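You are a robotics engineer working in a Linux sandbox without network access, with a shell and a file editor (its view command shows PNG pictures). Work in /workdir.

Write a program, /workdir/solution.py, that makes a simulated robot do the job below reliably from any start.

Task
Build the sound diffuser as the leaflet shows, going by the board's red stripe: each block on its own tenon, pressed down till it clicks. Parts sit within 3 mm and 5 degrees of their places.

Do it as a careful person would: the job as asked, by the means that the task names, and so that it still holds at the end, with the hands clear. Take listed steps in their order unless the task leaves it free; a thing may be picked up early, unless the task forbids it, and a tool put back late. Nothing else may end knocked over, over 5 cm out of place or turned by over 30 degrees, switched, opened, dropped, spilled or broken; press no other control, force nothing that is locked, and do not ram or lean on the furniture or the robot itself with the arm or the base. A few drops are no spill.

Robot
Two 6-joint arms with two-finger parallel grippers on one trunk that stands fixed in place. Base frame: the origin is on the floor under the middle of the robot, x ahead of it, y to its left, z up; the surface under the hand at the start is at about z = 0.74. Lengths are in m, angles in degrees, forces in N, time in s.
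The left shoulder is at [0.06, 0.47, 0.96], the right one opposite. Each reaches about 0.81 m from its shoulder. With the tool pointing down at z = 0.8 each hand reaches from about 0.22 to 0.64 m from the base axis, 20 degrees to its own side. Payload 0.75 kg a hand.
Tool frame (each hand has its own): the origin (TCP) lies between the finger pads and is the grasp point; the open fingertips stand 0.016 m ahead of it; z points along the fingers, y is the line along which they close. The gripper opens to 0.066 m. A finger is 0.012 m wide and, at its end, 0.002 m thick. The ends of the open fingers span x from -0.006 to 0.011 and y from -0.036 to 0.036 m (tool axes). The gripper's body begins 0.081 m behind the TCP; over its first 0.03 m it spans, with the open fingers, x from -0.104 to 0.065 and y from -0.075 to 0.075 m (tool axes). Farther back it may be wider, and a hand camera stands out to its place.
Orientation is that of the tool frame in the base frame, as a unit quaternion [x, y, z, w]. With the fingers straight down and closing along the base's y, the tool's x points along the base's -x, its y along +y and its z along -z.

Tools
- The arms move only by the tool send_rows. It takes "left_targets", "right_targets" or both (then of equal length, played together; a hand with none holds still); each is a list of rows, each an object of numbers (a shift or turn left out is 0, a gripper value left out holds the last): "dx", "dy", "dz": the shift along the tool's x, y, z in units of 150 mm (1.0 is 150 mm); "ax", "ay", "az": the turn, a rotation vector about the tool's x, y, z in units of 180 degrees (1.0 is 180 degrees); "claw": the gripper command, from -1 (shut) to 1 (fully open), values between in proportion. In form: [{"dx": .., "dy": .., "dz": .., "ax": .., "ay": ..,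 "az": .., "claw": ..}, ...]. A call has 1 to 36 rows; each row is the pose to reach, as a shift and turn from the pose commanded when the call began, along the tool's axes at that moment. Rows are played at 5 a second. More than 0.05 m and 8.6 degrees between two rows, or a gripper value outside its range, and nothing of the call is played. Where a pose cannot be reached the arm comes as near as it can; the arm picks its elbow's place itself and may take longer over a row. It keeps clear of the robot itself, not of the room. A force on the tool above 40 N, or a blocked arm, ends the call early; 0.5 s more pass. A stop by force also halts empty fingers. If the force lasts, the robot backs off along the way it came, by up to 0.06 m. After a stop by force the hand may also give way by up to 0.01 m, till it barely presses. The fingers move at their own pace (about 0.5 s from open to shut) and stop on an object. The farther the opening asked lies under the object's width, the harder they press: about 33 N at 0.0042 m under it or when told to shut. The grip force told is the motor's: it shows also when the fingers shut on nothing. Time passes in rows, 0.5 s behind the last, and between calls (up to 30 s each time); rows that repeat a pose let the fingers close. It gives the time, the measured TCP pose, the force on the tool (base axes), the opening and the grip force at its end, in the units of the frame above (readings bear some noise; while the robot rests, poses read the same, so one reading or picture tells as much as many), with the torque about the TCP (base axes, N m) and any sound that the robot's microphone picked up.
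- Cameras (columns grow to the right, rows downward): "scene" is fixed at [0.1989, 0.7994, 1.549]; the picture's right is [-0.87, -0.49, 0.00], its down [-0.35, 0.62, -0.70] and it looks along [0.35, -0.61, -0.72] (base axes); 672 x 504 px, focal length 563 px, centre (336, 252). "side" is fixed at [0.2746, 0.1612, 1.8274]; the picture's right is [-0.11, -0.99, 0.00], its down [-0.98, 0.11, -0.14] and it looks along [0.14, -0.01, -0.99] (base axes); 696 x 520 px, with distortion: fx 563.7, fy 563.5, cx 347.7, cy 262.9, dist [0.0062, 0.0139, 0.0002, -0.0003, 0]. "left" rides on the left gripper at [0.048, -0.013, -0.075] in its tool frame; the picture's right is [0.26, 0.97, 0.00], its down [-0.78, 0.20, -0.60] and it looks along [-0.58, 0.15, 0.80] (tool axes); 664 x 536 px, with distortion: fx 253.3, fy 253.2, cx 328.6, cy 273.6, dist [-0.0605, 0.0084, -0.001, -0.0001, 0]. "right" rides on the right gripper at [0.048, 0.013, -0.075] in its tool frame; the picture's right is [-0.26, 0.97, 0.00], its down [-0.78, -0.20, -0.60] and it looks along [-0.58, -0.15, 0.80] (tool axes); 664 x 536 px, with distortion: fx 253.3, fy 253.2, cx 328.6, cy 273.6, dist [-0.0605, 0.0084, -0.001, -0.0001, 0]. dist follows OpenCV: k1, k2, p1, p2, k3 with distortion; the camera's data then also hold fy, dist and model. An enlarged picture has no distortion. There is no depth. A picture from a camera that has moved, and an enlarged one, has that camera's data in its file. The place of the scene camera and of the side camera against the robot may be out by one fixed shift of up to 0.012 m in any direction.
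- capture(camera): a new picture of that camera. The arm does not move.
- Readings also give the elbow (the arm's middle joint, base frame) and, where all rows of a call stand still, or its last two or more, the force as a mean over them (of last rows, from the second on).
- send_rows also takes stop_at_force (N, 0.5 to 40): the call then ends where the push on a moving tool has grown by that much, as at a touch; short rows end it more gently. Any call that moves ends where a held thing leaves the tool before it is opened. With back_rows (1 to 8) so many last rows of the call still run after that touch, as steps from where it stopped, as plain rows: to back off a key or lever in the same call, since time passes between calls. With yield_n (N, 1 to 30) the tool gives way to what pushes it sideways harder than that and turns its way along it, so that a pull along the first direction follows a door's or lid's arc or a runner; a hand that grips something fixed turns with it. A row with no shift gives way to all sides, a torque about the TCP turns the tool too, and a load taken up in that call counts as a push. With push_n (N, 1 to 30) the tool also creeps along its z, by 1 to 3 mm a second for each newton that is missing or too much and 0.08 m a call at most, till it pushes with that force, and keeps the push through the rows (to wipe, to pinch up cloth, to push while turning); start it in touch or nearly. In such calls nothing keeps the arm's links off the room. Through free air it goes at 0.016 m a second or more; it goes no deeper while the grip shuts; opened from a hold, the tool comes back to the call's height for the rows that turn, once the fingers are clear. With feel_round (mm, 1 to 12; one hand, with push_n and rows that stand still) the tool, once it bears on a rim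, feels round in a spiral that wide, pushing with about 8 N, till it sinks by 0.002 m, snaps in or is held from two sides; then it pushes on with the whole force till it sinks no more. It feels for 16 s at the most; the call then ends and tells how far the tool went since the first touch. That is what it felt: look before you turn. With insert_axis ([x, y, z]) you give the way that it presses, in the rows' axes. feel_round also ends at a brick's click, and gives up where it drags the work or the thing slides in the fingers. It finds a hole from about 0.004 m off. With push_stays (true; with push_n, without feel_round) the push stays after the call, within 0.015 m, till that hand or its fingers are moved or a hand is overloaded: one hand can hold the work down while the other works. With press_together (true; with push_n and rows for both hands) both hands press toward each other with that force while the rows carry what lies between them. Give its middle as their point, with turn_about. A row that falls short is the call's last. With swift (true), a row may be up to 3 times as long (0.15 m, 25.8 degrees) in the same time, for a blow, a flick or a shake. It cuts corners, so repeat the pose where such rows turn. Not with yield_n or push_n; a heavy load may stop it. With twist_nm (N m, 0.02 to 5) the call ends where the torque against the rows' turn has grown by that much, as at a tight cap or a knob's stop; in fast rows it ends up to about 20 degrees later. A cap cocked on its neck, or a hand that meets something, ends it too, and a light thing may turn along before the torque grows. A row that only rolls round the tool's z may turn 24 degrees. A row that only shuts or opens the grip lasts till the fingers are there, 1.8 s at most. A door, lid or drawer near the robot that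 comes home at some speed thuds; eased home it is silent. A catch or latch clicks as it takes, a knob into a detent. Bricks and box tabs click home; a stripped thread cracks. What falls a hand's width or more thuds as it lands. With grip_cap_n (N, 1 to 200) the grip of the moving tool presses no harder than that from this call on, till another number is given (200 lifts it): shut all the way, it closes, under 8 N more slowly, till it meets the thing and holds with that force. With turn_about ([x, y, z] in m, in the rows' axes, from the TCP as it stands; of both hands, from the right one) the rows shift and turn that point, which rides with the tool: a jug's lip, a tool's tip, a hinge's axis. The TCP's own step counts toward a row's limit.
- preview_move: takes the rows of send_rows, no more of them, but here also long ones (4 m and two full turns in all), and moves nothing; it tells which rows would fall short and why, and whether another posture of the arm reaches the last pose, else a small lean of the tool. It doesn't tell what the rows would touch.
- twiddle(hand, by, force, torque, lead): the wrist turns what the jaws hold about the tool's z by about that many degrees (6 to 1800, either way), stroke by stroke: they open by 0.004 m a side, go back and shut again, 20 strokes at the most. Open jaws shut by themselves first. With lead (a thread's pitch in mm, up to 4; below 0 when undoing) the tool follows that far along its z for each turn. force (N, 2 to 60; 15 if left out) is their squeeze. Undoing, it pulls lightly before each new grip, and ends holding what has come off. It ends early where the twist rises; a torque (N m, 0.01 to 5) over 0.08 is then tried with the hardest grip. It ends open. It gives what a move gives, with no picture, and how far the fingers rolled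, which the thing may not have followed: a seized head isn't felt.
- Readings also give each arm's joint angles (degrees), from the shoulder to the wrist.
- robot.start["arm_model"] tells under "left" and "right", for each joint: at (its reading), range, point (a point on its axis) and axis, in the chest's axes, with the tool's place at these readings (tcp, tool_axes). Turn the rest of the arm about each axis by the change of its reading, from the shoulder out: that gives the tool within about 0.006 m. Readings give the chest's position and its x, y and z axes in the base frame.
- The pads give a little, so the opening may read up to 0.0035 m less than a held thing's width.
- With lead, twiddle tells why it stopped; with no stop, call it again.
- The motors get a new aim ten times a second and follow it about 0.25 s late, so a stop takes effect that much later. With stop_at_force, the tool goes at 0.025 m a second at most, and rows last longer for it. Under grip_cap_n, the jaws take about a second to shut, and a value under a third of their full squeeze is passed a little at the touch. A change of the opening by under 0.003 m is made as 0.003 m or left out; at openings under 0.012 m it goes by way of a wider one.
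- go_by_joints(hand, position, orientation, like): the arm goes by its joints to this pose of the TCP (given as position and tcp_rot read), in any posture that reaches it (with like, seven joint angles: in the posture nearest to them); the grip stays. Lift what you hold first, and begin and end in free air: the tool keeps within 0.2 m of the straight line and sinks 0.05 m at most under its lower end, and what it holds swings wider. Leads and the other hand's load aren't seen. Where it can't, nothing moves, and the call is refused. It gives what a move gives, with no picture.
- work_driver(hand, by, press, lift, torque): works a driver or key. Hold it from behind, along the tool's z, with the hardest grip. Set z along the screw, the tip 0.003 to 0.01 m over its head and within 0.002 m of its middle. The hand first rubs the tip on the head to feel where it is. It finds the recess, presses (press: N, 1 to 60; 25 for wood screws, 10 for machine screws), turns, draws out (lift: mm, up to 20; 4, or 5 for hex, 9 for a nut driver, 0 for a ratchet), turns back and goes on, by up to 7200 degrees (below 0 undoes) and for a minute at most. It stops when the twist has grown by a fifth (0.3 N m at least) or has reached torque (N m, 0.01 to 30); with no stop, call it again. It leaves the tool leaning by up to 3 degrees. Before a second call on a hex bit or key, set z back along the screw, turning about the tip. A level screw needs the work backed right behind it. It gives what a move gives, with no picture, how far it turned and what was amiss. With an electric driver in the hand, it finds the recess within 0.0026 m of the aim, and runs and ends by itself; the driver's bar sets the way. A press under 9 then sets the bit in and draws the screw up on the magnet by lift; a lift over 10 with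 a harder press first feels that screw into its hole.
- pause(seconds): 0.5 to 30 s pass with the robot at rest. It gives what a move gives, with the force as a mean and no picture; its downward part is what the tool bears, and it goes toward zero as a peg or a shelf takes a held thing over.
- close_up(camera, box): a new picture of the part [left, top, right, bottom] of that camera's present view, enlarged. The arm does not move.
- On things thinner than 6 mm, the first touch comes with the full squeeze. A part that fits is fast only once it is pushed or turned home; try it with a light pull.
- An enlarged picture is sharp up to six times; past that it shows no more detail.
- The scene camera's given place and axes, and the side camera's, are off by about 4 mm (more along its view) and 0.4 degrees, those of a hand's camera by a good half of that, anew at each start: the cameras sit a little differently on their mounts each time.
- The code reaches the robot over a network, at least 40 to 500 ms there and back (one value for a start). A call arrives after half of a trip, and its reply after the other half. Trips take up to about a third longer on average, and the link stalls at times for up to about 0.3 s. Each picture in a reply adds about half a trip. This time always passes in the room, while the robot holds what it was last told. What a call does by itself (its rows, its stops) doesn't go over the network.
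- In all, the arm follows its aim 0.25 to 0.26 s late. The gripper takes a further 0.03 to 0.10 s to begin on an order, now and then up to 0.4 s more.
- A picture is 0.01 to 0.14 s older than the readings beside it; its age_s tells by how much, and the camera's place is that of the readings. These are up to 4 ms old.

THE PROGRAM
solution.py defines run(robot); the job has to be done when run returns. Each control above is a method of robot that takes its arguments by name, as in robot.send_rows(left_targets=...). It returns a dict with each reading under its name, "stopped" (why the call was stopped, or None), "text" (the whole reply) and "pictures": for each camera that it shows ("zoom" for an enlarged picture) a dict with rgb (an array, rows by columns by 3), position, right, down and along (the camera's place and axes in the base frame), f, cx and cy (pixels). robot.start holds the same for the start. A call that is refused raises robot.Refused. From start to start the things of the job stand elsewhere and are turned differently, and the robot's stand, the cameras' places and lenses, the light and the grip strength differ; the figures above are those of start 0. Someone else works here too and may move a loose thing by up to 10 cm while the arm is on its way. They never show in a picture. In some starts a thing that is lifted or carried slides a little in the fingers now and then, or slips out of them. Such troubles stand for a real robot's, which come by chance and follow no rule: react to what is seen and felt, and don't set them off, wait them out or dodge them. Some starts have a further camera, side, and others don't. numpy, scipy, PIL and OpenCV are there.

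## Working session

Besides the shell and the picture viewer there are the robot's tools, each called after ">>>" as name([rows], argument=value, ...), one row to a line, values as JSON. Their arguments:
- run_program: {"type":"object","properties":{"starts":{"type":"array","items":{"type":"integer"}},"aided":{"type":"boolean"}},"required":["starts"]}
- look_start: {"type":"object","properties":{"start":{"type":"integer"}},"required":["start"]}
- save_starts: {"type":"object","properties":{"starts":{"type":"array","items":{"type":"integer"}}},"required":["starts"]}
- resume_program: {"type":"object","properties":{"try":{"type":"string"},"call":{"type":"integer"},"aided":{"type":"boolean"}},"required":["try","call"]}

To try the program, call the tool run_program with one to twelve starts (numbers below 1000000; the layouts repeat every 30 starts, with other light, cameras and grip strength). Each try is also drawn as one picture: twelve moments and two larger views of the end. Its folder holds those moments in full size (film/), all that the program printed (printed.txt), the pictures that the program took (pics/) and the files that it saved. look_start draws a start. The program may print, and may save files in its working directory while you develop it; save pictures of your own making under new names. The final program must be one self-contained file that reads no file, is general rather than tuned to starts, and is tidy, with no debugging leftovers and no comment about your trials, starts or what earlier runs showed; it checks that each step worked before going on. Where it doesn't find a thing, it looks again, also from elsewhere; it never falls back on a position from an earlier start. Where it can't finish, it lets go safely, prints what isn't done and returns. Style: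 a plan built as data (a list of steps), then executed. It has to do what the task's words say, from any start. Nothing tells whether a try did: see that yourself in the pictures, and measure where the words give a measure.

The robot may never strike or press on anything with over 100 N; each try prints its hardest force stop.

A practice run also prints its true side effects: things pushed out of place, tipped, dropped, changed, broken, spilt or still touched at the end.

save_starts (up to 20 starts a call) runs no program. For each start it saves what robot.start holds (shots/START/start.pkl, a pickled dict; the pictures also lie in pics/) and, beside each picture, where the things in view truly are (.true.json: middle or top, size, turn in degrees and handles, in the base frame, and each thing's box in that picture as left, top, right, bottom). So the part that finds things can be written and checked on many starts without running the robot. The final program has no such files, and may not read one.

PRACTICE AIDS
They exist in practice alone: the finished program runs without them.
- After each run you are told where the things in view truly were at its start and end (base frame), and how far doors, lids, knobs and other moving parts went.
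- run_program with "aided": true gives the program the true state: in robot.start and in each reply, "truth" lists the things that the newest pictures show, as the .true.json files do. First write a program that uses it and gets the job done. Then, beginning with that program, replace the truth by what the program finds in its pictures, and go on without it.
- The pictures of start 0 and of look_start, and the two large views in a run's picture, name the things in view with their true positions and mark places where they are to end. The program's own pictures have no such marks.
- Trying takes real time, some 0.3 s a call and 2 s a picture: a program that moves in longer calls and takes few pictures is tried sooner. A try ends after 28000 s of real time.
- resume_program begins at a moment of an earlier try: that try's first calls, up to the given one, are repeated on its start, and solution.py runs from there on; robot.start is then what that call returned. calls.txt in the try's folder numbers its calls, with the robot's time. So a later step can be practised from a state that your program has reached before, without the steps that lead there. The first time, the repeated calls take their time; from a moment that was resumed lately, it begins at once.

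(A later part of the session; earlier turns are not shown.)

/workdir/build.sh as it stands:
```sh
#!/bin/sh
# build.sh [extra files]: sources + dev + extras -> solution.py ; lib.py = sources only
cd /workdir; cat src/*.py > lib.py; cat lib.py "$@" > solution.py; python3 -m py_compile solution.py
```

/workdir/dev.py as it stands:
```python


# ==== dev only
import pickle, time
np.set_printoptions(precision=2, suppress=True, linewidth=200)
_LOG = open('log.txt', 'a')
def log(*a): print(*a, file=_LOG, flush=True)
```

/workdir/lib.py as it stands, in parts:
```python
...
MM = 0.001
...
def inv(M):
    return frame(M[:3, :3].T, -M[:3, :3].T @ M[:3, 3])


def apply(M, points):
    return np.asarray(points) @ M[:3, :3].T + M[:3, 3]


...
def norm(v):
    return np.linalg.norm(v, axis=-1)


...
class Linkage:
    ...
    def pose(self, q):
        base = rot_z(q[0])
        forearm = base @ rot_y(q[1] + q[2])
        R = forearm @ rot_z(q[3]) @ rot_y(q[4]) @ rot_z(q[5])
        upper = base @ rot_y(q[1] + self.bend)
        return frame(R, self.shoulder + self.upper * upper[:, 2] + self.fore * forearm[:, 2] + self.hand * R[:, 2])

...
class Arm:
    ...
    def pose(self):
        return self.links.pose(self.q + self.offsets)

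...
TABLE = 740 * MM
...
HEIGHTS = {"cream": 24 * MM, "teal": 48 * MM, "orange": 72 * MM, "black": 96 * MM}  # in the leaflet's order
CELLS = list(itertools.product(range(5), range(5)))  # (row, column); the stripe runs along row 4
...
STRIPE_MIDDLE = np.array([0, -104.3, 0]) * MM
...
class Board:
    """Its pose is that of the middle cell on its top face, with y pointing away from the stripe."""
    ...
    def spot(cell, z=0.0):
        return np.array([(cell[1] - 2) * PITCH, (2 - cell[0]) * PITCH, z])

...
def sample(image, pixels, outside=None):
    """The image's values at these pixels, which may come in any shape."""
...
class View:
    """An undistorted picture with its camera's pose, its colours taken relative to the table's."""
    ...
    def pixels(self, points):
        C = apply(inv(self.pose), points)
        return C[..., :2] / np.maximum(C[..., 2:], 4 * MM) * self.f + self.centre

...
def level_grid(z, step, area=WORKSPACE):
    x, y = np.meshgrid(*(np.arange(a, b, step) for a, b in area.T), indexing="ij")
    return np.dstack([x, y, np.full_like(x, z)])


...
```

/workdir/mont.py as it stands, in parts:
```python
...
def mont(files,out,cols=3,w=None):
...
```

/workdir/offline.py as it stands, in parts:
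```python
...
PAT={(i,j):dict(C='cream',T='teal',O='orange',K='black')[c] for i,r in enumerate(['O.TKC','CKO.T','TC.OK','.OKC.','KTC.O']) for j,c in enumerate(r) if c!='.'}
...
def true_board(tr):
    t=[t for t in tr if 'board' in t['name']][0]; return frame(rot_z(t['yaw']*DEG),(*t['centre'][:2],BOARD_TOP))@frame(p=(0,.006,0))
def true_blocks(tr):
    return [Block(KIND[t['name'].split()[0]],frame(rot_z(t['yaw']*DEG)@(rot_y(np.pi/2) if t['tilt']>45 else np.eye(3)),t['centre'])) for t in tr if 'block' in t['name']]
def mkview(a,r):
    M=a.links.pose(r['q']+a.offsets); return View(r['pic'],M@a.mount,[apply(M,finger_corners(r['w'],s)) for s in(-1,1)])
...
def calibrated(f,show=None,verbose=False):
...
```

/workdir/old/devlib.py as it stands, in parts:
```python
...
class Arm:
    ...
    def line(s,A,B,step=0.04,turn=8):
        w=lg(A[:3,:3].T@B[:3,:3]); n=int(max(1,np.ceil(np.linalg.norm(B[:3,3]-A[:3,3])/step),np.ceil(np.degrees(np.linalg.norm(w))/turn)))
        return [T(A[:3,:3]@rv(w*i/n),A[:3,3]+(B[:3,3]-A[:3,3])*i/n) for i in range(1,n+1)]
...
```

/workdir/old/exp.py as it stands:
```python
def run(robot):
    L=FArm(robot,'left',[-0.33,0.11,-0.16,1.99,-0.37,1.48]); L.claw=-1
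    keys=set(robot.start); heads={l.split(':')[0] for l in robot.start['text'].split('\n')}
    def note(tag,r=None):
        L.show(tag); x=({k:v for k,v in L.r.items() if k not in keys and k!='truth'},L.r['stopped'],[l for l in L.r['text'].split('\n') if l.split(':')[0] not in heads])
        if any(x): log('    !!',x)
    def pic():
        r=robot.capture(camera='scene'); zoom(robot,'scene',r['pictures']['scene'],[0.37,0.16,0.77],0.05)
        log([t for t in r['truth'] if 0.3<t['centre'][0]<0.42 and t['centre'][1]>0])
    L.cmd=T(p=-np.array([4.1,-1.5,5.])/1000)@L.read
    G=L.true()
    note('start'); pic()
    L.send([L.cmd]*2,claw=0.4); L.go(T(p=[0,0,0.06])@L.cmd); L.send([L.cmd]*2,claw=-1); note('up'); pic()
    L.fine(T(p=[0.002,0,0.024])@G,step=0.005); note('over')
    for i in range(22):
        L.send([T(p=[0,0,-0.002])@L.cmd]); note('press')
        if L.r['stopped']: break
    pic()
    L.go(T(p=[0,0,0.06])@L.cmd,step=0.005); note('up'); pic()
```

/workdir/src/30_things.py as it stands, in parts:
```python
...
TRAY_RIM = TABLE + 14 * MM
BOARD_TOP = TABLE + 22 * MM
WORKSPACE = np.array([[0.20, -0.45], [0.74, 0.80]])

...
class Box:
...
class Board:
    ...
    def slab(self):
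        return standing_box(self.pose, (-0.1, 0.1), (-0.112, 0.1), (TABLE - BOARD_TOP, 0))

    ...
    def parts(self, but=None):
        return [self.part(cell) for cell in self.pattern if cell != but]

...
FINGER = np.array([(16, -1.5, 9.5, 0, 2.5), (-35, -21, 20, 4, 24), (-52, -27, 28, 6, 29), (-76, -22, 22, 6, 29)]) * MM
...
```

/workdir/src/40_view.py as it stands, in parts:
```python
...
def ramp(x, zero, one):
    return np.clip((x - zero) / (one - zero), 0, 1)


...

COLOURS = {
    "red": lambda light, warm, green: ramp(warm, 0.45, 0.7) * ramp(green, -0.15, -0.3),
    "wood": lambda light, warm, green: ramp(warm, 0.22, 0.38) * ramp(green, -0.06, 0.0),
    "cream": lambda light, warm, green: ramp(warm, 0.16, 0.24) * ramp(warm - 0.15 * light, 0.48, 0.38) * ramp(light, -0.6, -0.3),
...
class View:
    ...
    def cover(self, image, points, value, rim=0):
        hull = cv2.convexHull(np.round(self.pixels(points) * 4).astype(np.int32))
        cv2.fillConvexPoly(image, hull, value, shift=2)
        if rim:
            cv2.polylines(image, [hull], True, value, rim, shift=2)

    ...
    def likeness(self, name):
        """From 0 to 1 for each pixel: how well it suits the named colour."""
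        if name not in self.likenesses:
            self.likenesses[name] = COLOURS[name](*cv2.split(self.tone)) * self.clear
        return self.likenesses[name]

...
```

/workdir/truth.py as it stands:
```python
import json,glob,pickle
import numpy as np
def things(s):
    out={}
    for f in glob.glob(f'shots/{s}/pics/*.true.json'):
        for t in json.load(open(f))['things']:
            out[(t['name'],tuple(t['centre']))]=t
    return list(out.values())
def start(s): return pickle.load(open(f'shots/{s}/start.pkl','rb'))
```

```bash
cd /workdir; ls view old runs shots | head -150; cat t_blocks.py mont.py
```

```text
old:
a1.py
a2.py
a3.py
a4.py
a5.py
a6.py
devlib.py
exp.py
hand5.pkl
kin.py
vis0.py
vpart.py

runs:
003_start0
004_start0
005_start0
006_start0
007_start0
008_start0
009_start0
010_start0
011_start0
012_start1
013_start1
014_start32
014_start33
014_start37
014_start44

shots:
0
1
10
11
12
13
14
15
16
17
18
19
2
20
21
22
23
24
25
26
27
28
29
3
30
31
32
33
34
35
36
37
38
39
4
5
6
7
8
9

view:
a.png
b.png
f.png
m.png
scene0.png
scene1.png
scene2.png
scene3.png
scene4.png
exec(open('/workdir/offline.py').read())
show=[]; COL=dict(cream=(255,255,255),teal=(255,255,0),orange=(0,255,255),black=(0,255,0)); good=[]; T=[]
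for f in sorted(glob.glob('runs/014*/rec.pkl')):
    d,A,board=calibrated(f); D=board.pose@inv(true_board(d['truth'])); tb=true_blocks(d['truth'])
    for b in tb: b.pose=D@b.pose
    for r in d['rec']:
        if r['tag'] not in('tray','strip','lying') or not A[r['side']].offsets.any(): continue
        a=A[r['side']]; v=mkview(a,r); M=a.links.pose(r['q']+a.offsets); ray=M[:3,:3]@[-np.sin(.2),0,np.cos(.2)]; c=v.eye+ray*(0.76-v.eye[2])/ray[2]
        t=time.time(); bs=find_blocks(v,c,0.25,board.parts()); T.append(time.time()-t)
        im=canvas(v); bad=[]
        for b in bs:
            dots(im,v,BLOCK_EDGES[b.kind],b.pose,(),[o.box() for o in bs if o is not b],COL[b.kind])
            u=(v.pixels(b.at)*2).astype(int); cv2.putText(im,'%.2f'%b.merit,tuple(map(int,u)),0,.6,(0,0,255),2)
            m=[o for o in tb if o.kind==b.kind and norm(o.at-b.at)<.015 and o.upright==(abs(b.pose[2,2])>.7)]
            if not m and (b.kind!='black' or not b.upright or b.merit<.5): bad.append((b.kind,str(b.at),round(float(b.merit),2),b.upright))
            else: good.append(b.merit)
        miss=[(o.kind,str(o.at)) for o in tb if v.sees(top_points(o)).all() and norm(o.at[:2]-c[:2])<.2 and not any(o.kind==b.kind and norm(o.at-b.at)<.015 for b in bs)]
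        if bad or miss: print(f[5:16],r['side'],r['tag'],'BAD',bad,'MISS',miss); show.append(im[:760])
print('time',np.mean(T),'merit',len(good),np.percentile(good,[0,5,25,50]))
if show: mont(show[:6],'view/m.png',3,660)
import sys,cv2,numpy as np
def mont(files,out,cols=3,w=None):
    ims=[cv2.imread(f) if isinstance(f,str) else f for f in files]
    w=w or ims[0].shape[1]; h=int(round(max(i.shape[0]*w/i.shape[1] for i in ims)))
    o=[]
    for f,i in zip(files,ims):
        j=cv2.resize(i,(w,int(round(i.shape[0]*w/i.shape[1]))),interpolation=cv2.INTER_AREA if w<i.shape[1] else cv2.INTER_CUBIC)
        c=np.zeros((h,w,3),np.uint8); c[:j.shape[0]]=j
        if isinstance(f,str): cv2.putText(c,f.split('/')[-1][:-4],(5,15),0,0.5,(0,255,255),1)
        o.append(c)
    while len(o)%cols: o.append(np.zeros_like(o[0]))
    cv2.imwrite(out,np.vstack([np.hstack(o[i:i+cols]) for i in range(0,len(o),cols)]))
if __name__=='__main__':
    mont(sys.argv[4:],sys.argv[1],int(sys.argv[2]),int(sys.argv[3]) or None)
```

View /workdir/start0/pics/000_scene.png

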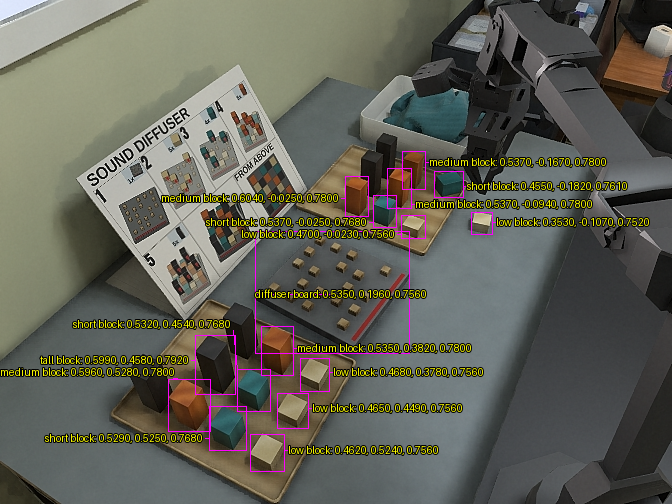

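```bash
cd /workdir && cat > /tmp/a.py <<'E'
exec(open('/workdir/offline.py').read())
ims=[]
for f in sorted(glob.glob('runs/014*/rec.pkl')):
    d=pickle.load(open(f,'rb'))
    print(f,[ (r['side'],r['tag']) for r in d['rec']])
    for r in d['rec']:
        if r['tag']=='leaf': ims.append(r['pic']['rgb'][...,::-1].copy())
mont(ims,'view/m.png',2,664)
E
python3 /tmp/a.py
```

```text
runs/014_start32/rec.pkl [('left', 'strip'), ('left', 'board'), ('left', 'board'), ('left', 'board'), ('left', 'leaf'), ('left', 'tray'), ('left', 'tray'), ('scene', 'scene'), ('right', 'strip'), ('right', 'tray'), ('right', 'board'), ('right', 'board'), ('right', 'board'), ('right', 'tray'), ('right', 'lying'), ('right', 'lying')]
runs/014_start33/rec.pkl [('left', 'strip'), ('left', 'board'), ('left', 'board'), ('left', 'board'), ('left', 'board'), ('left', 'leaf'), ('left', 'tray'), ('left', 'tray'), ('scene', 'scene'), ('right', 'strip'), ('right', 'tray'), ('right', 'board'), ('right', 'board'), ('right', 'tray')]
runs/014_start37/rec.pkl [('left', 'strip'), ('left', 'board'), ('left', 'board'), ('left', 'board'), ('left', 'board'), ('left', 'leaf'), ('left', 'tray'), ('left', 'tray'), ('scene', 'scene'), ('right', 'strip'), ('right', 'tray'), ('right', 'board'), ('right', 'tray'), ('right', 'lying')]
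runs/014_start44/rec.pkl [('left', 'strip'), ('left', 'board'), ('left', 'board'), ('left', 'board'), ('left', 'board'), ('left', 'leaf'), ('left', 'tray'), ('left', 'tray'), ('scene', 'scene'), ('right', 'strip'), ('right', 'tray'), ('right', 'board'), ('right', 'board'), ('right', 'tray'), ('right', 'lying')]
```

View /workdir/view/m.png

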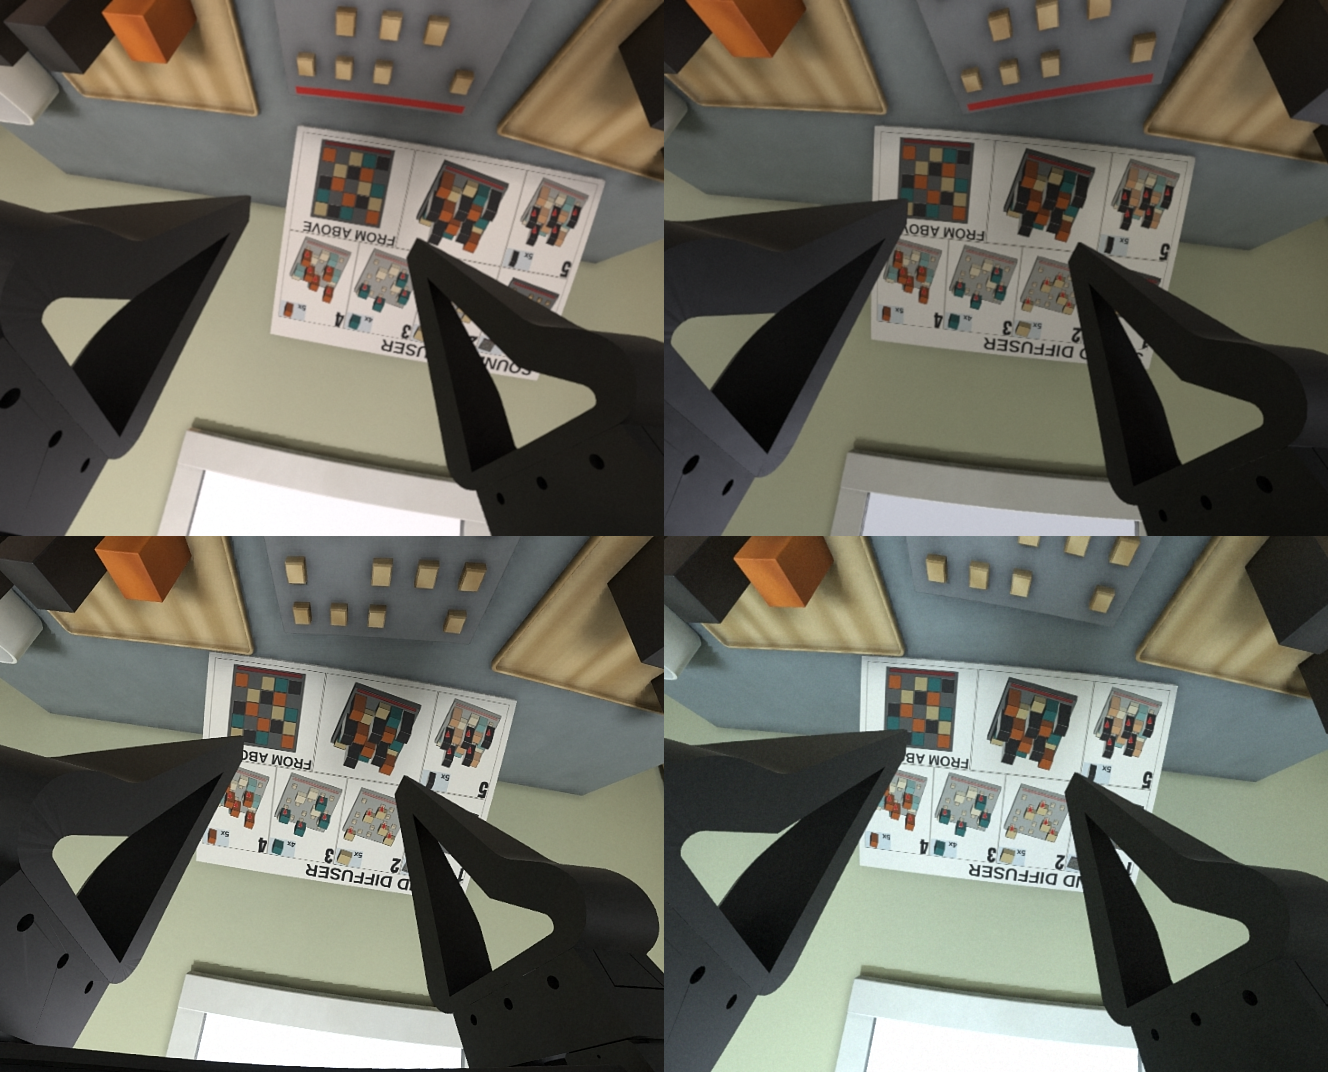

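```bash
cd /workdir && cat > src/52_leaflet.py <<'E'


# ---------------------------------------------------------------- reading the leaflet

PRINT_TONES = {  # light, warmth and greenness against the paper's
    None: (-0.75, 0.0, 0.0),
    "cream": (-0.3, 0.4, 0.05),
    "teal": (-0.85, -0.55, 0.25),
    "orange": (-0.7, 1.05, -0.15),
    "black": (-1.4, 0.0, 0.0),
}


def squares_on_paper(view):
    """The corners, clockwise, of each dark four-sided patch that bright paper surrounds, and the paper's tone."""
    light = view.tone[..., 0]
    for paper_level in (0.15, 0.3, 0.45, 0.6):
        inked = ((light < paper_level) | (abs(view.tone[..., 1] - 0.15) > 0.18)).astype(np.uint8)
        inked = cv2.morphologyEx(inked, cv2.MORPH_OPEN, np.ones((5, 5), np.uint8))
        for outline in cv2.findContours(inked, cv2.RETR_LIST, cv2.CHAIN_APPROX_NONE)[0]:
            if not 1000 < -cv2.contourArea(outline, True) < 40000:
                continue
            hull = cv2.convexHull(outline)
            corners = cv2.approxPolyDP(hull, 0.04 * cv2.arcLength(hull, True), True)[:, 0]
            if len(corners) != 4 or cv2.contourArea(outline) < 0.9 * cv2.contourArea(hull):
                continue
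            points, lines = outline[:, 0].astype(float), []
            for a, b in zip(corners, np.roll(corners, -1, 0)):
                along, across = ((points - a) @ np.array([b - a, (b - a)[::-1] * (1, -1)]).T).T / norm(b - a) ** 2
                side = points[(abs(along - 0.5) < 0.38) & (abs(across) < 0.15)]
                if len(side) > 5:
                    dx, dy, x, y = cv2.fitLine(side.astype(np.float32), cv2.DIST_HUBER, 0, 0.01, 0.01)[:, 0]
                    lines.append(np.cross((x, y, 1), (dx, dy, 0)))
            if len(lines) == 4:
                meets = np.cross(np.roll(lines, 1, 0), lines)
                corners = meets[:, :2] / meets[:, 2:]
                margin = np.linspace(corners, np.roll(corners, -1, 0), 8)
                yield corners, np.median(sample(view.tone, margin + 0.08 * (margin - corners.mean(0))), axis=(0, 1))
E
./build.sh dev.py exp.py; cat > /tmp/a.py <<'E'
exec(open('/workdir/offline.py').read())
import truth
ims=[]
for s in range(40):
    v=View(truth.start(s)['pictures']['scene']); n=0
    for c,paper in squares_on_paper(v):
        H=cv2.getPerspectiveTransform(c.astype(np.float32),np.float32([[10,10],[150,10],[150,150],[10,150]]))
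        if n<1 : ims.append(cv2.warpPerspective(v.rgb[...,::-1],H,(160,160)))
        n+=1
    print(s,n,paper,end=' | ')
mont(ims,'view/m.png',8,160)
E
python3 /tmp/a.py
```

```text
0 5 [ 0.42  0.13 -0.01] | 1 5 [ 0.41  0.11 -0.01] | 2 7 [ 0.51  0.12 -0.01] | 3 5 [ 0.33  0.11 -0.01] | 4 5 [ 0.37  0.11 -0.01] | 5 6 [ 0.48  0.11 -0.01] | 6 6 [ 0.49  0.12 -0.02] | 7 5 [ 0.38  0.11 -0.01] | 8 4 [ 0.32  0.12 -0.01] | 9 5 [ 0.42  0.11 -0.01] | 10 5 [ 0.42  0.12 -0.01] | 11 6 [ 0.48  0.11 -0.01] | 12 5 [ 0.42  0.11 -0.01] | 13 5 [ 0.37  0.12 -0.01] | 14 3 [ 0.32  0.13 -0.01] | 15 6 [ 0.46  0.1  -0.01] | 16 3 [ 0.31  0.1  -0.01] | 17 5 [ 0.36  0.15 -0.  ] | 18 5 [ 0.43  0.11 -0.01] | 19 5 [ 0.41  0.11 -0.01] | 20 4 [ 0.38  0.11 -0.01] | 21 5 [ 0.43  0.11 -0.02] | 22 4 [ 0.43  0.11 -0.01] | 23 5 [ 0.41  0.12 -0.01] | 24 5 [ 0.46  0.13 -0.01] | 25 4 [ 0.32  0.15 -0.  ] | 26 5 [ 0.41  0.12 -0.01] | 27 5 [ 0.34  0.09 -0.01] | 28 5 [ 0.42  0.11 -0.01] | 29 5 [ 0.45  0.12 -0.01] | 30 5 [ 0.4   0.12 -0.01] | 31 4 [ 0.32  0.16 -0.  ] | 32 5 [ 0.42  0.11 -0.01] | 33 2 [0.25 0.16 0.01] | 34 5 [ 0.38  0.12 -0.02] | 35 1 [ 0.38  0.12 -0.01] | 36 7 [ 0.48  0.12 -0.01] | 37 5 [ 0.37  0.11 -0.01] | 38 2 [ 0.24  0.15 -0.  ] | 39 5 [ 0.41  0.12 -0.01] | 
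```

View /workdir/view/m.png

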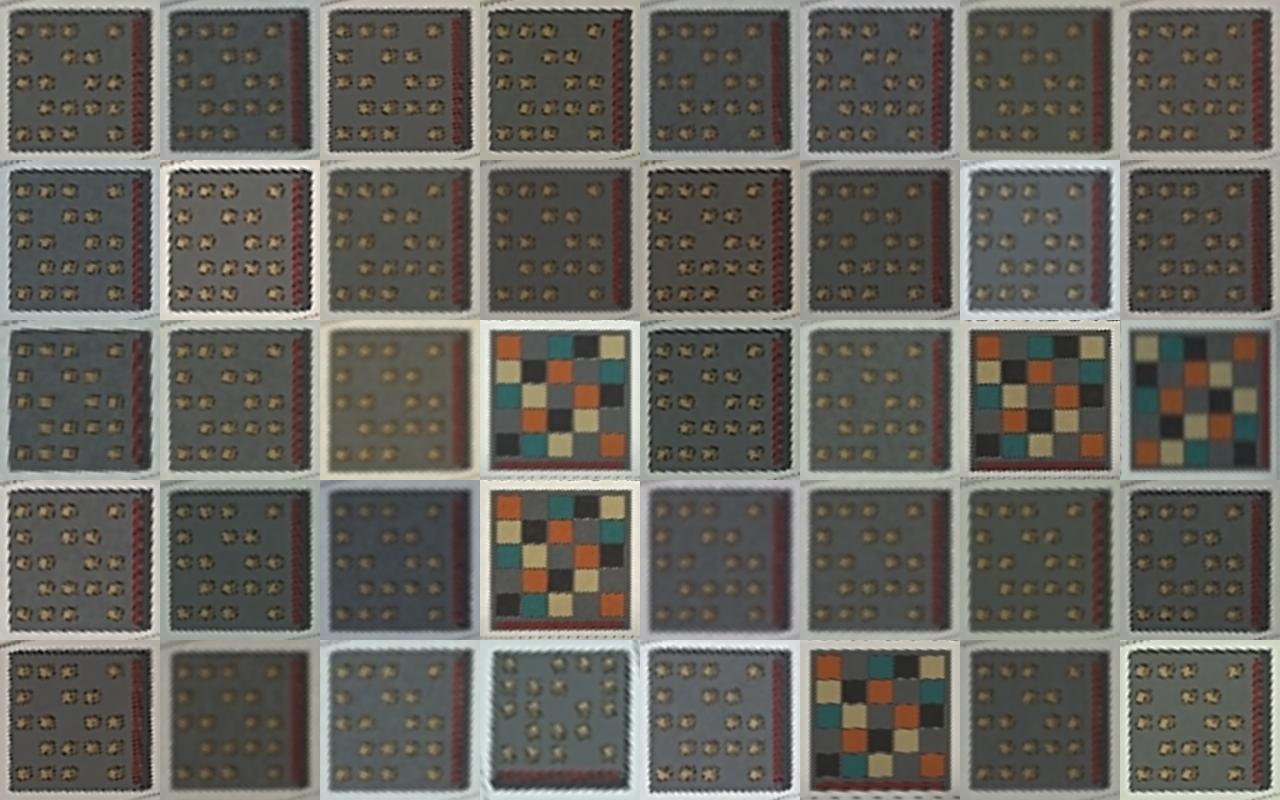

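```bash
cd /workdir && cat > src/52_leaflet.py <<'E'


# ---------------------------------------------------------------- reading the leaflet

PRINT_TONES = {  # light, warmth and greenness against the paper's
    None: (-0.55, -0.05, 0.0),
    "cream": (-0.2, 0.27, 0.05),
    "teal": (-0.6, -0.47, 0.22),
    "orange": (-0.5, 0.8, -0.1),
    "black": (-0.95, -0.05, 0.0),
}


def squares_on_paper(view):
    """The corners of each dark four-sided patch that bright paper surrounds."""
    light, warm, _ = cv2.split(view.tone)
    for paper_level in (-0.1, 0.0, 0.1, 0.2, 0.35, 0.5):
        inked = ((light < paper_level) | (abs(warm - 0.15) > 0.18)).astype(np.uint8)
        inked = cv2.morphologyEx(inked, cv2.MORPH_OPEN, np.ones((5, 5), np.uint8))
        for outline in cv2.findContours(inked, cv2.RETR_LIST, cv2.CHAIN_APPROX_NONE)[0]:
            if not 1000 < -cv2.contourArea(outline, True) < 40000:
                continue
            hull = cv2.convexHull(outline)
            corners = cv2.approxPolyDP(hull, 0.04 * cv2.arcLength(hull, True), True)[:, 0]
            points, lines = outline[:, 0].astype(np.float32), []
            for a, b in zip(corners, np.roll(corners, -1, 0)):
                along, across = np.array([b - a, (b - a)[::-1] * (1, -1)]) @ (points - a).T / norm(b - a) ** 2
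                side = points[(abs(along - 0.5) < 0.38) & (abs(across) < 0.15)]
                if len(side) > 5:
                    dx, dy, x, y = cv2.fitLine(side, cv2.DIST_HUBER, 0, 0.01, 0.01)[:, 0]
                    lines.append(np.cross((x, y, 1), (dx, dy, 0)))
            if len(lines) == len(corners) == 4:
                meets = np.cross(np.roll(lines, 1, 0), lines)
                yield meets[:, :2] / (meets[:, 2:] + 1e-9)


def read_leaflet(view):
    """The pattern in the leaflet's view from above, or None where the picture does not show it plainly."""
    outline = np.float32([(-100, 100), (100, 100), (100, -112), (-100, -112)]) * MM
    patch = np.array(list(itertools.product((-7 * MM, 0, 7 * MM), repeat=2)))
    cells = np.array([Board.spot(cell)[:2] + patch for cell in CELLS])
    stripe = STRIPE_MIDDLE[:2] + np.linspace((-0.08, 0), (0.08, 0), 9)[:, None] + patch[3:6] / 2
    margin = np.linspace(outline, np.roll(outline, -1, 0), 8) * 1.1
    best = (0.16, None)
    for corners, quarter in itertools.product(squares_on_paper(view), range(4)):
        H = cv2.getPerspectiveTransform(outline, np.roll(corners, quarter, 0).astype(np.float32))
        paper, red, inks = (sample(view.tone, cv2.perspectiveTransform(p, H)) for p in (margin, stripe, cells))
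        paper = np.median(paper, axis=(0, 1))
        if (red - paper)[..., 2].min(1).max() > -0.05:
            continue
        inks = inks - paper
        inks /= max(np.ptp(np.percentile(inks[..., 1], [8, 92])) / 1.27, 0.5)
        misses = norm(inks[:, :, None] - np.array(list(PRINT_TONES.values()))).mean(1)
        kinds = [list(PRINT_TONES)[i] for i in misses.argmin(1)]
        plain = np.all(np.sort(misses)[:, 0] < 0.75 * np.sort(misses)[:, 1])
        if plain and set(kinds) >= set(HEIGHTS) and misses.min(1).mean() < best[0]:
            best = (misses.min(1).mean(), {cell: kind for cell, kind in zip(CELLS, kinds) if kind})
            read_leaflet.dbg = (best[0], inks.mean(1), np.sort(misses)[:, :2])
    return best[1]
E
./build.sh dev.py exp.py; cat > /tmp/a.py <<'E'
exec(open('/workdir/offline.py').read())
import truth
acc={}
def test(tag,v):
    t=time.time(); p=read_leaflet(v); t=time.time()-t
    if p is None: print(tag,'none',end=' | '); return
    m,inks,ms=read_leaflet.dbg
    print(tag,p==PAT,'%.2f %.2f'%(m,(ms[:,0]/ms[:,1]).max()),end=' | ')
    for c,i in zip(CELLS,inks): acc.setdefault(PAT.get(c),[]).append(i)
for s in range(40): test(s,View(truth.start(s)['pictures']['scene']))
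for f in sorted(glob.glob('runs/014*/rec.pkl')):
    d=pickle.load(open(f,'rb'))
    for r in d['rec']:
        if r['side']=='left': test(r['tag'],View(r['pic']))
print()
for k,a in acc.items(): print(k,np.mean(a,0),np.std(a,0))
E
python3 /tmp/a.py
```

```text
0 none | 1 none | 2 none | 3 none | 4 none | 5 none | 6 none | 7 True 0.16 0.67 | 8 none | 9 none | 10 none | 11 none | 12 True 0.11 0.40 | 13 none | 14 none | 15 none | 16 none | 17 none | 18 none | 19 none | 20 none | 21 True 0.11 0.42 | 22 none | 23 none | 24 True 0.15 0.73 | 25 none | 26 none | 27 none | 28 none | 29 none | 30 none | 31 none | 32 none | 33 none | 34 none | 35 none | 36 none | 37 none | 38 none | 39 none | strip none | board False 0.14 0.69 | board none | board none | leaf False 0.16 0.71 | tray none | tray none | strip none | board True 0.15 0.63 | board none | board none | board True 0.16 0.67 | leaf none | tray none | tray none | strip none | board True 0.10 0.43 | board none | board none | board True 0.06 0.23 | leaf none | tray none | tray none | strip none | board True 0.07 0.35 | board none | board none | board True 0.07 0.28 | leaf none | tray none | tray none | 
orange [-0.63  0.79 -0.04] [0.05 0.03 0.01]
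None [-0.65 -0.01  0.  ] [0.05 0.02 0.  ]
teal [-0.72 -0.43  0.2 ] [0.06 0.03 0.01]
black [-1.02 -0.01 -0.01] [0.06 0.03 0.01]
cream [-0.29  0.27  0.06] [0.05 0.01 0.  ]
```

```bash
cd /workdir && python3 - <<'E'
p='src/52_leaflet.py'; s=open(p).read()
a=s.index('PRINT_TONES'); b=s.index('def squares_on_paper')
s=s[:a]+'''PRINT_TONES = {  # light, warmth and greenness against the paper's
    None: (-0.65, 0.0, 0.0),
    "cream": (-0.29, 0.27, 0.06),
    "teal": (-0.72, -0.43, 0.2),
    "orange": (-0.63, 0.79, -0.04),
    "black": (-1.02, 0.0, 0.0),
}


'''+s[b:]
a=s.index('        paper, red, inks'); 
s=s[:a]+'''        paper, red, inks = (sample(view.tone, cv2.perspectiveTransform(p, H)) for p in (margin, stripe, cells))
        paper = np.median(paper, axis=(0, 1))
        if (red - paper)[..., 2].min(1).max() > -0.05:
            continue
        inks = (inks - paper) / max(np.ptp(np.percentile(inks[..., 1], [8, 92])) / 1.22, 0.5)
        for _ in range(3):  # takes out the shade that the print lies in
            misses = norm(inks[:, :, None] - palette).mean(1)
            inks -= np.median(inks.mean(1) - palette[misses.argmin(1)], axis=0)
        kinds = [list(PRINT_TONES)[i] for i in misses.argmin(1)]
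        nearest, second = np.sort(misses).T[:2]
        if np.all(nearest < 0.55 * second) and set(kinds) >= set(HEIGHTS) and nearest.mean() < best[0]:
            best = (nearest.mean(), {cell: kind for cell, kind in zip(CELLS, kinds) if kind})
            read_leaflet.dbg = (best[0], inks.mean(1), np.sort(misses)[:, :2])
    return best[1]
'''
s=s.replace("    best = (0.16, None)\n","    palette = np.array(list(PRINT_TONES.values()))\n    best = (0.12, None)\n")
open(p,'w').write(s)
E
./build.sh dev.py exp.py; python3 /tmp/a.py
```

```text
0 True 0.03 0.14 | 1 True 0.04 0.14 | 2 True 0.03 0.11 | 3 True 0.03 0.12 | 4 True 0.04 0.21 | 5 True 0.04 0.17 | 6 True 0.05 0.22 | 7 True 0.04 0.18 | 8 True 0.02 0.10 | 9 True 0.03 0.13 | 10 True 0.03 0.14 | 11 True 0.05 0.21 | 12 True 0.03 0.10 | 13 True 0.05 0.22 | 14 True 0.05 0.18 | 15 True 0.04 0.15 | 16 True 0.03 0.13 | 17 True 0.02 0.10 | 18 True 0.04 0.21 | 19 True 0.02 0.08 | 20 True 0.02 0.09 | 21 True 0.03 0.16 | 22 True 0.02 0.08 | 23 True 0.03 0.10 | 24 True 0.03 0.14 | 25 True 0.04 0.17 | 26 True 0.04 0.20 | 27 True 0.02 0.12 | 28 True 0.04 0.19 | 29 True 0.03 0.16 | 30 True 0.03 0.12 | 31 True 0.03 0.13 | 32 True 0.03 0.13 | 33 True 0.05 0.21 | 34 True 0.04 0.19 | 35 none | 36 True 0.04 0.16 | 37 True 0.02 0.10 | 38 True 0.04 0.17 | 39 True 0.02 0.10 | strip none | board True 0.05 0.35 | board none | board none | leaf True 0.05 0.36 | tray none | tray none | strip none | board True 0.02 0.10 | board none | board none | board True 0.02 0.10 | leaf none | tray none | tray none | strip True 0.02 0.13 | board True 0.02 0.14 | board none | board none | board True 0.02 0.12 | leaf none | tray none | tray none | strip none | board True 0.02 0.13 | board none | board none | board True 0.02 0.13 | leaf none | tray none | tray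 none | 
orange [-0.62  0.78 -0.04] [0.01 0.01 0.01]
None [-0.66 -0.    0.  ] [0.01 0.01 0.  ]
teal [-0.72 -0.43  0.2 ] [0.02 0.01 0.  ]
black [-1.03  0.01 -0.01] [0.03 0.02 0.01]
cream [-0.28  0.27  0.06] [0.02 0.01 0.  ]
```

```bash
cd /workdir && sed -i '/read_leaflet.dbg/d' src/52_leaflet.py && sed -i '/block.shade = shade/d' src/55_blocks.py
./build.sh dev.py exp.py; cat > /tmp/a.py <<'E'
exec(open('/workdir/offline.py').read())
import truth
ims=[]
G=level_grid(TABLE,2*MM,np.array([[0.05,-0.6],[0.9,0.85]]))
for s in (0,3,7,12,20,27):
    st=truth.start(s)
    for cam in ('scene','side'):
        if cam not in st['pictures']: continue
        v=View(st['pictures'][cam]); im=sample(v.rgb,v.pixels(G),0)[::-1,::-1,::-1].copy()
        for x in np.arange(.1,.9,.1): cv2.line(im,(0,int((0.9-x)/.002)),(8 if abs(x-.2)>.01 else 725,int((0.9-x)/.002)),(0,255,255),1)
        for y in np.arange(-.5,.85,.1): cv2.line(im,(int((0.85-y)/.002),0),(int((0.85-y)/.002),25 if abs(y)<.01 else 8),(0,255,255),1)
        cv2.putText(im,f'{s} {cam}',(10,40),0,.8,(0,255,255),2); ims.append(im)
mont(ims[:8],'view/m.png',2,640)
E
python3 /tmp/a.py
```

```text
(no output)
```

View /workdir/view/m.png

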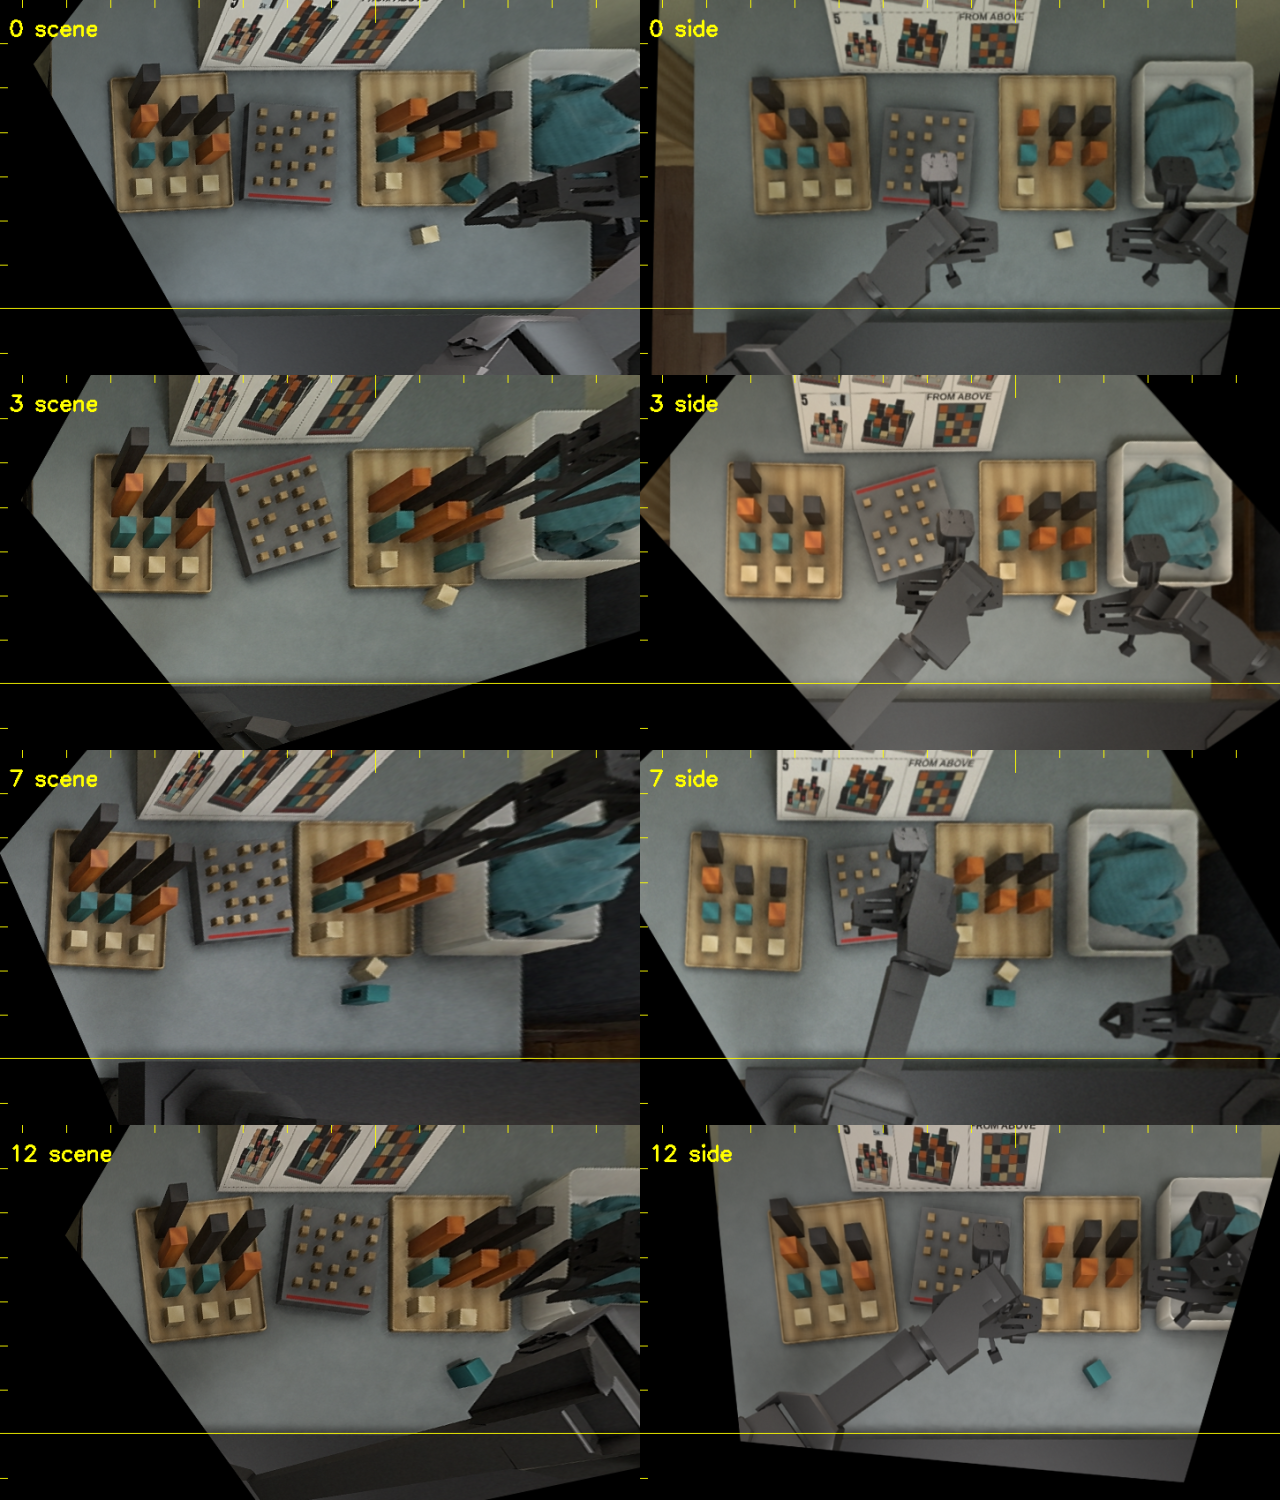

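```bash
cd /workdir && python3 - <<'E'
p='src/30_things.py'; s=open(p).read()
s=s.replace("[[0.20, -0.45], [0.74, 0.80]]","[[0.19, -0.45], [0.74, 0.74]]")
s+='''

def loft(sections, spacing):
    """Points over the solid whose cross-sections are (z, x from, x to, y from, y to)."""
    points = []
    for one, other in zip(sections, sections[1:]):
        for z, x0, x1, y0, y1 in np.linspace(one, other, int(abs(other[0] - one[0]) / spacing) + 2):
            xs, ys = (np.linspace(a, b, int((b - a) / spacing) + 2) for a, b in ((x0, x1), (y0, y1)))
            points += itertools.product(xs, ys, [z])
    return np.array(points)


FINGER_POINTS = loft(FINGER, 8 * MM)
PALM = [(-76, -35, 30, -75, 75), (-111, -35, 30, -75, 75)]
CAMERA = [(-70, 30, 68, -30, 30), (-111, 30, 68, -30, 30)]
BRACKET = [(-81, -104, -35, -28, 28), (-140, -104, -35, -28, 28)]
WRIST = [(-111, -35, 35, -40, 40), (-230, -35, 35, -35, 35)]
BODY_POINTS = np.vstack([loft(np.array(part) * MM, 20 * MM) for part in (PALM, CAMERA, BRACKET, WRIST)])


def hand_points(opening, held=None):
    """Points over the gripper, and the block that it holds, in tool axes."""
    finger = FINGER_POINTS + (0, opening / 2, 0)
    points = [finger, finger * (1, -1, 1), BODY_POINTS]
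    if held:
        x, y, z = held.box().half
        points.append(apply(held.pose, loft(np.array([(-z, -x, x, -y, y), (z, -x, x, -y, y)]), 12 * MM)))
    return np.vstack(points)
'''
open(p,'w').write(s)
p='src/40_view.py'; s=open(p).read()
s=s.replace('''COLOURS = {
''','''COLOURS = {
    "table": lambda light, warm, green: ramp(abs(warm + 0.1 * np.minimum(light, 0)), 0.16, 0.09) * ramp(light, -0.9, -0.7) * ramp(light, 0.4, 0.25),
''')
open(p,'w').write(s)
E
cat > src/60_ground.py <<'E'


# ---------------------------------------------------------------- what stands in the way

AREA = np.array([[0.0, -0.7], [0.9, 1.0]])
GRAIN = 2.5 * MM
CLUTTER_TOP = TABLE + 0.1


def disc(radius):
    size = 2 * int(round(radius / GRAIN)) + 1
    return cv2.getStructuringElement(cv2.MORPH_ELLIPSE, (size, size))


def paint(image, box, value):
    corners = (box.corners()[:, :2] - AREA[0]) / GRAIN
    cv2.fillConvexPoly(image, cv2.convexHull(np.round(corners[:, ::-1] * 8).astype(np.int32)), float(value), shift=3)


class Ground:
    """The table as the pictures so far show it: bare, covered by a tray, or by something unknown."""

    def __init__(self):
        self.grid = level_grid(TABLE, GRAIN, AREA)
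        self.inside = np.all((self.grid[..., :2] > WORKSPACE[0]) & (self.grid[..., :2] < WORKSPACE[1]), axis=2)
        self.votes = np.zeros((3, *self.inside.shape), np.float32)  # all, for bare table, for wood
        self.heights = np.full(self.inside.shape, CLUTTER_TOP, np.float32)

    def note(self, view, boxes):
        """Takes in a picture; boxes are the known things, which hide the table behind them."""
        clear = view.clear.copy()
        for box in boxes:
            view.cover(clear, Box(box.pose, box.half + 4 * MM).corners(), 0, 3)
        pixels, sight = view.pixels(self.grid), view.eye - self.grid
        weight = sample(clear, pixels, 0) * ramp(sight[..., 2] / norm(sight), 0.45, 0.9) * self.inside
        self.votes *= 1 - 0.6 * weight
        self.votes += weight * np.array([weight * 0 + 1, *(sample(view.likeness(name), pixels) for name in ("table", "wood"))])
        self.judge(boxes)

    def judge(self, boxes):
        seen = self.votes[0] > 0.05
        bare, wood = seen & (self.votes[1:] > 0.5 * self.votes[0])
        wood = cv2.morphologyEx(wood.astype(np.uint8), cv2.MORPH_OPEN, disc(3 * MM))
        trays, known = np.zeros_like(wood), np.zeros_like(wood)
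        for outline in cv2.findContours(wood, cv2.RETR_EXTERNAL, cv2.CHAIN_APPROX_SIMPLE)[0]:
            if cv2.contourArea(outline) * GRAIN**2 > 0.08**2:
                cv2.fillConvexPoly(trays, cv2.convexHull(outline), 1)
        for box in boxes:
            paint(known, box, 1)
        explained = bare | (trays > 0) | (cv2.dilate(known, disc(40 * MM)) > 0)
        unknown = cv2.morphologyEx((~explained).astype(np.uint8), cv2.MORPH_OPEN, disc(22 * MM))
        self.heights = np.where(unknown, CLUTTER_TOP, np.where(trays, TRAY_RIM, TABLE)).astype(np.float32)


class Relief:
    """The height of everything on the table, for keeping the hands clear of it."""

    def __init__(self, ground, boxes):
        heights = ground.heights.copy()
        for box in sorted(boxes, key=lambda box: box.corners()[:, 2].max()):
            paint(heights, box, box.corners()[:, 2].max())
        self.widened = {0: np.maximum(heights, ground.heights)}

    def rise(self, points, margin):
        """How far the points must go up to clear everything that is within the margin sideways."""
        if margin not in self.widened:
            self.widened[margin] = cv2.dilate(self.widened[0], disc(margin))
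        heights = self.widened[margin]
        i, j = np.clip(np.round((points[..., :2] - AREA[0]) / GRAIN).astype(int), 0, np.subtract(heights.shape, 1)).T
        return (heights[i, j].T - points[..., 2]).max(-1)
E
./build.sh dev.py exp.py; cat > /tmp/a.py <<'E'
exec(open('/workdir/offline.py').read())
print(len(hand_points(.05)))
ims=[]
for f in sorted(glob.glob('runs/014*/rec.pkl')):
    d,A,board=calibrated(f); D=board.pose@inv(true_board(d['truth'])); tb=true_blocks(d['truth'])
    for b in tb: b.pose=D@b.pose
    G=Ground(); boxes=[b.box() for b in tb]+[board.slab()]+board.parts()
    for r in d['rec']:
        if r['side']=='scene' or not A[r['side']].offsets.any(): continue
        v=mkview(A[r['side']],r); t=time.time(); G.note(v,boxes); t=time.time()-t
    print(t)
    a=np.dstack([G.votes[1]/(G.votes[0]+1e-6),G.votes[2]/(G.votes[0]+1e-6),(G.votes[0]<.05)*.5])*255
    h=np.clip((Relief(G,boxes).widened[0]-TABLE)/.1,0,1)**.5*255
    ims+= [a.astype(np.uint8)[::-1,::-1][50:310,80:600].copy(),np.dstack([h]*3).astype(np.uint8)[::-1,::-1][50:310,80:600].copy()]
mont(ims,'view/m.png',2,640)
E
python3 /tmp/a.py
```

```text
1169
0.04687666893005371
0.06172037124633789
0.03795218467712402
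0.048349857330322266
```

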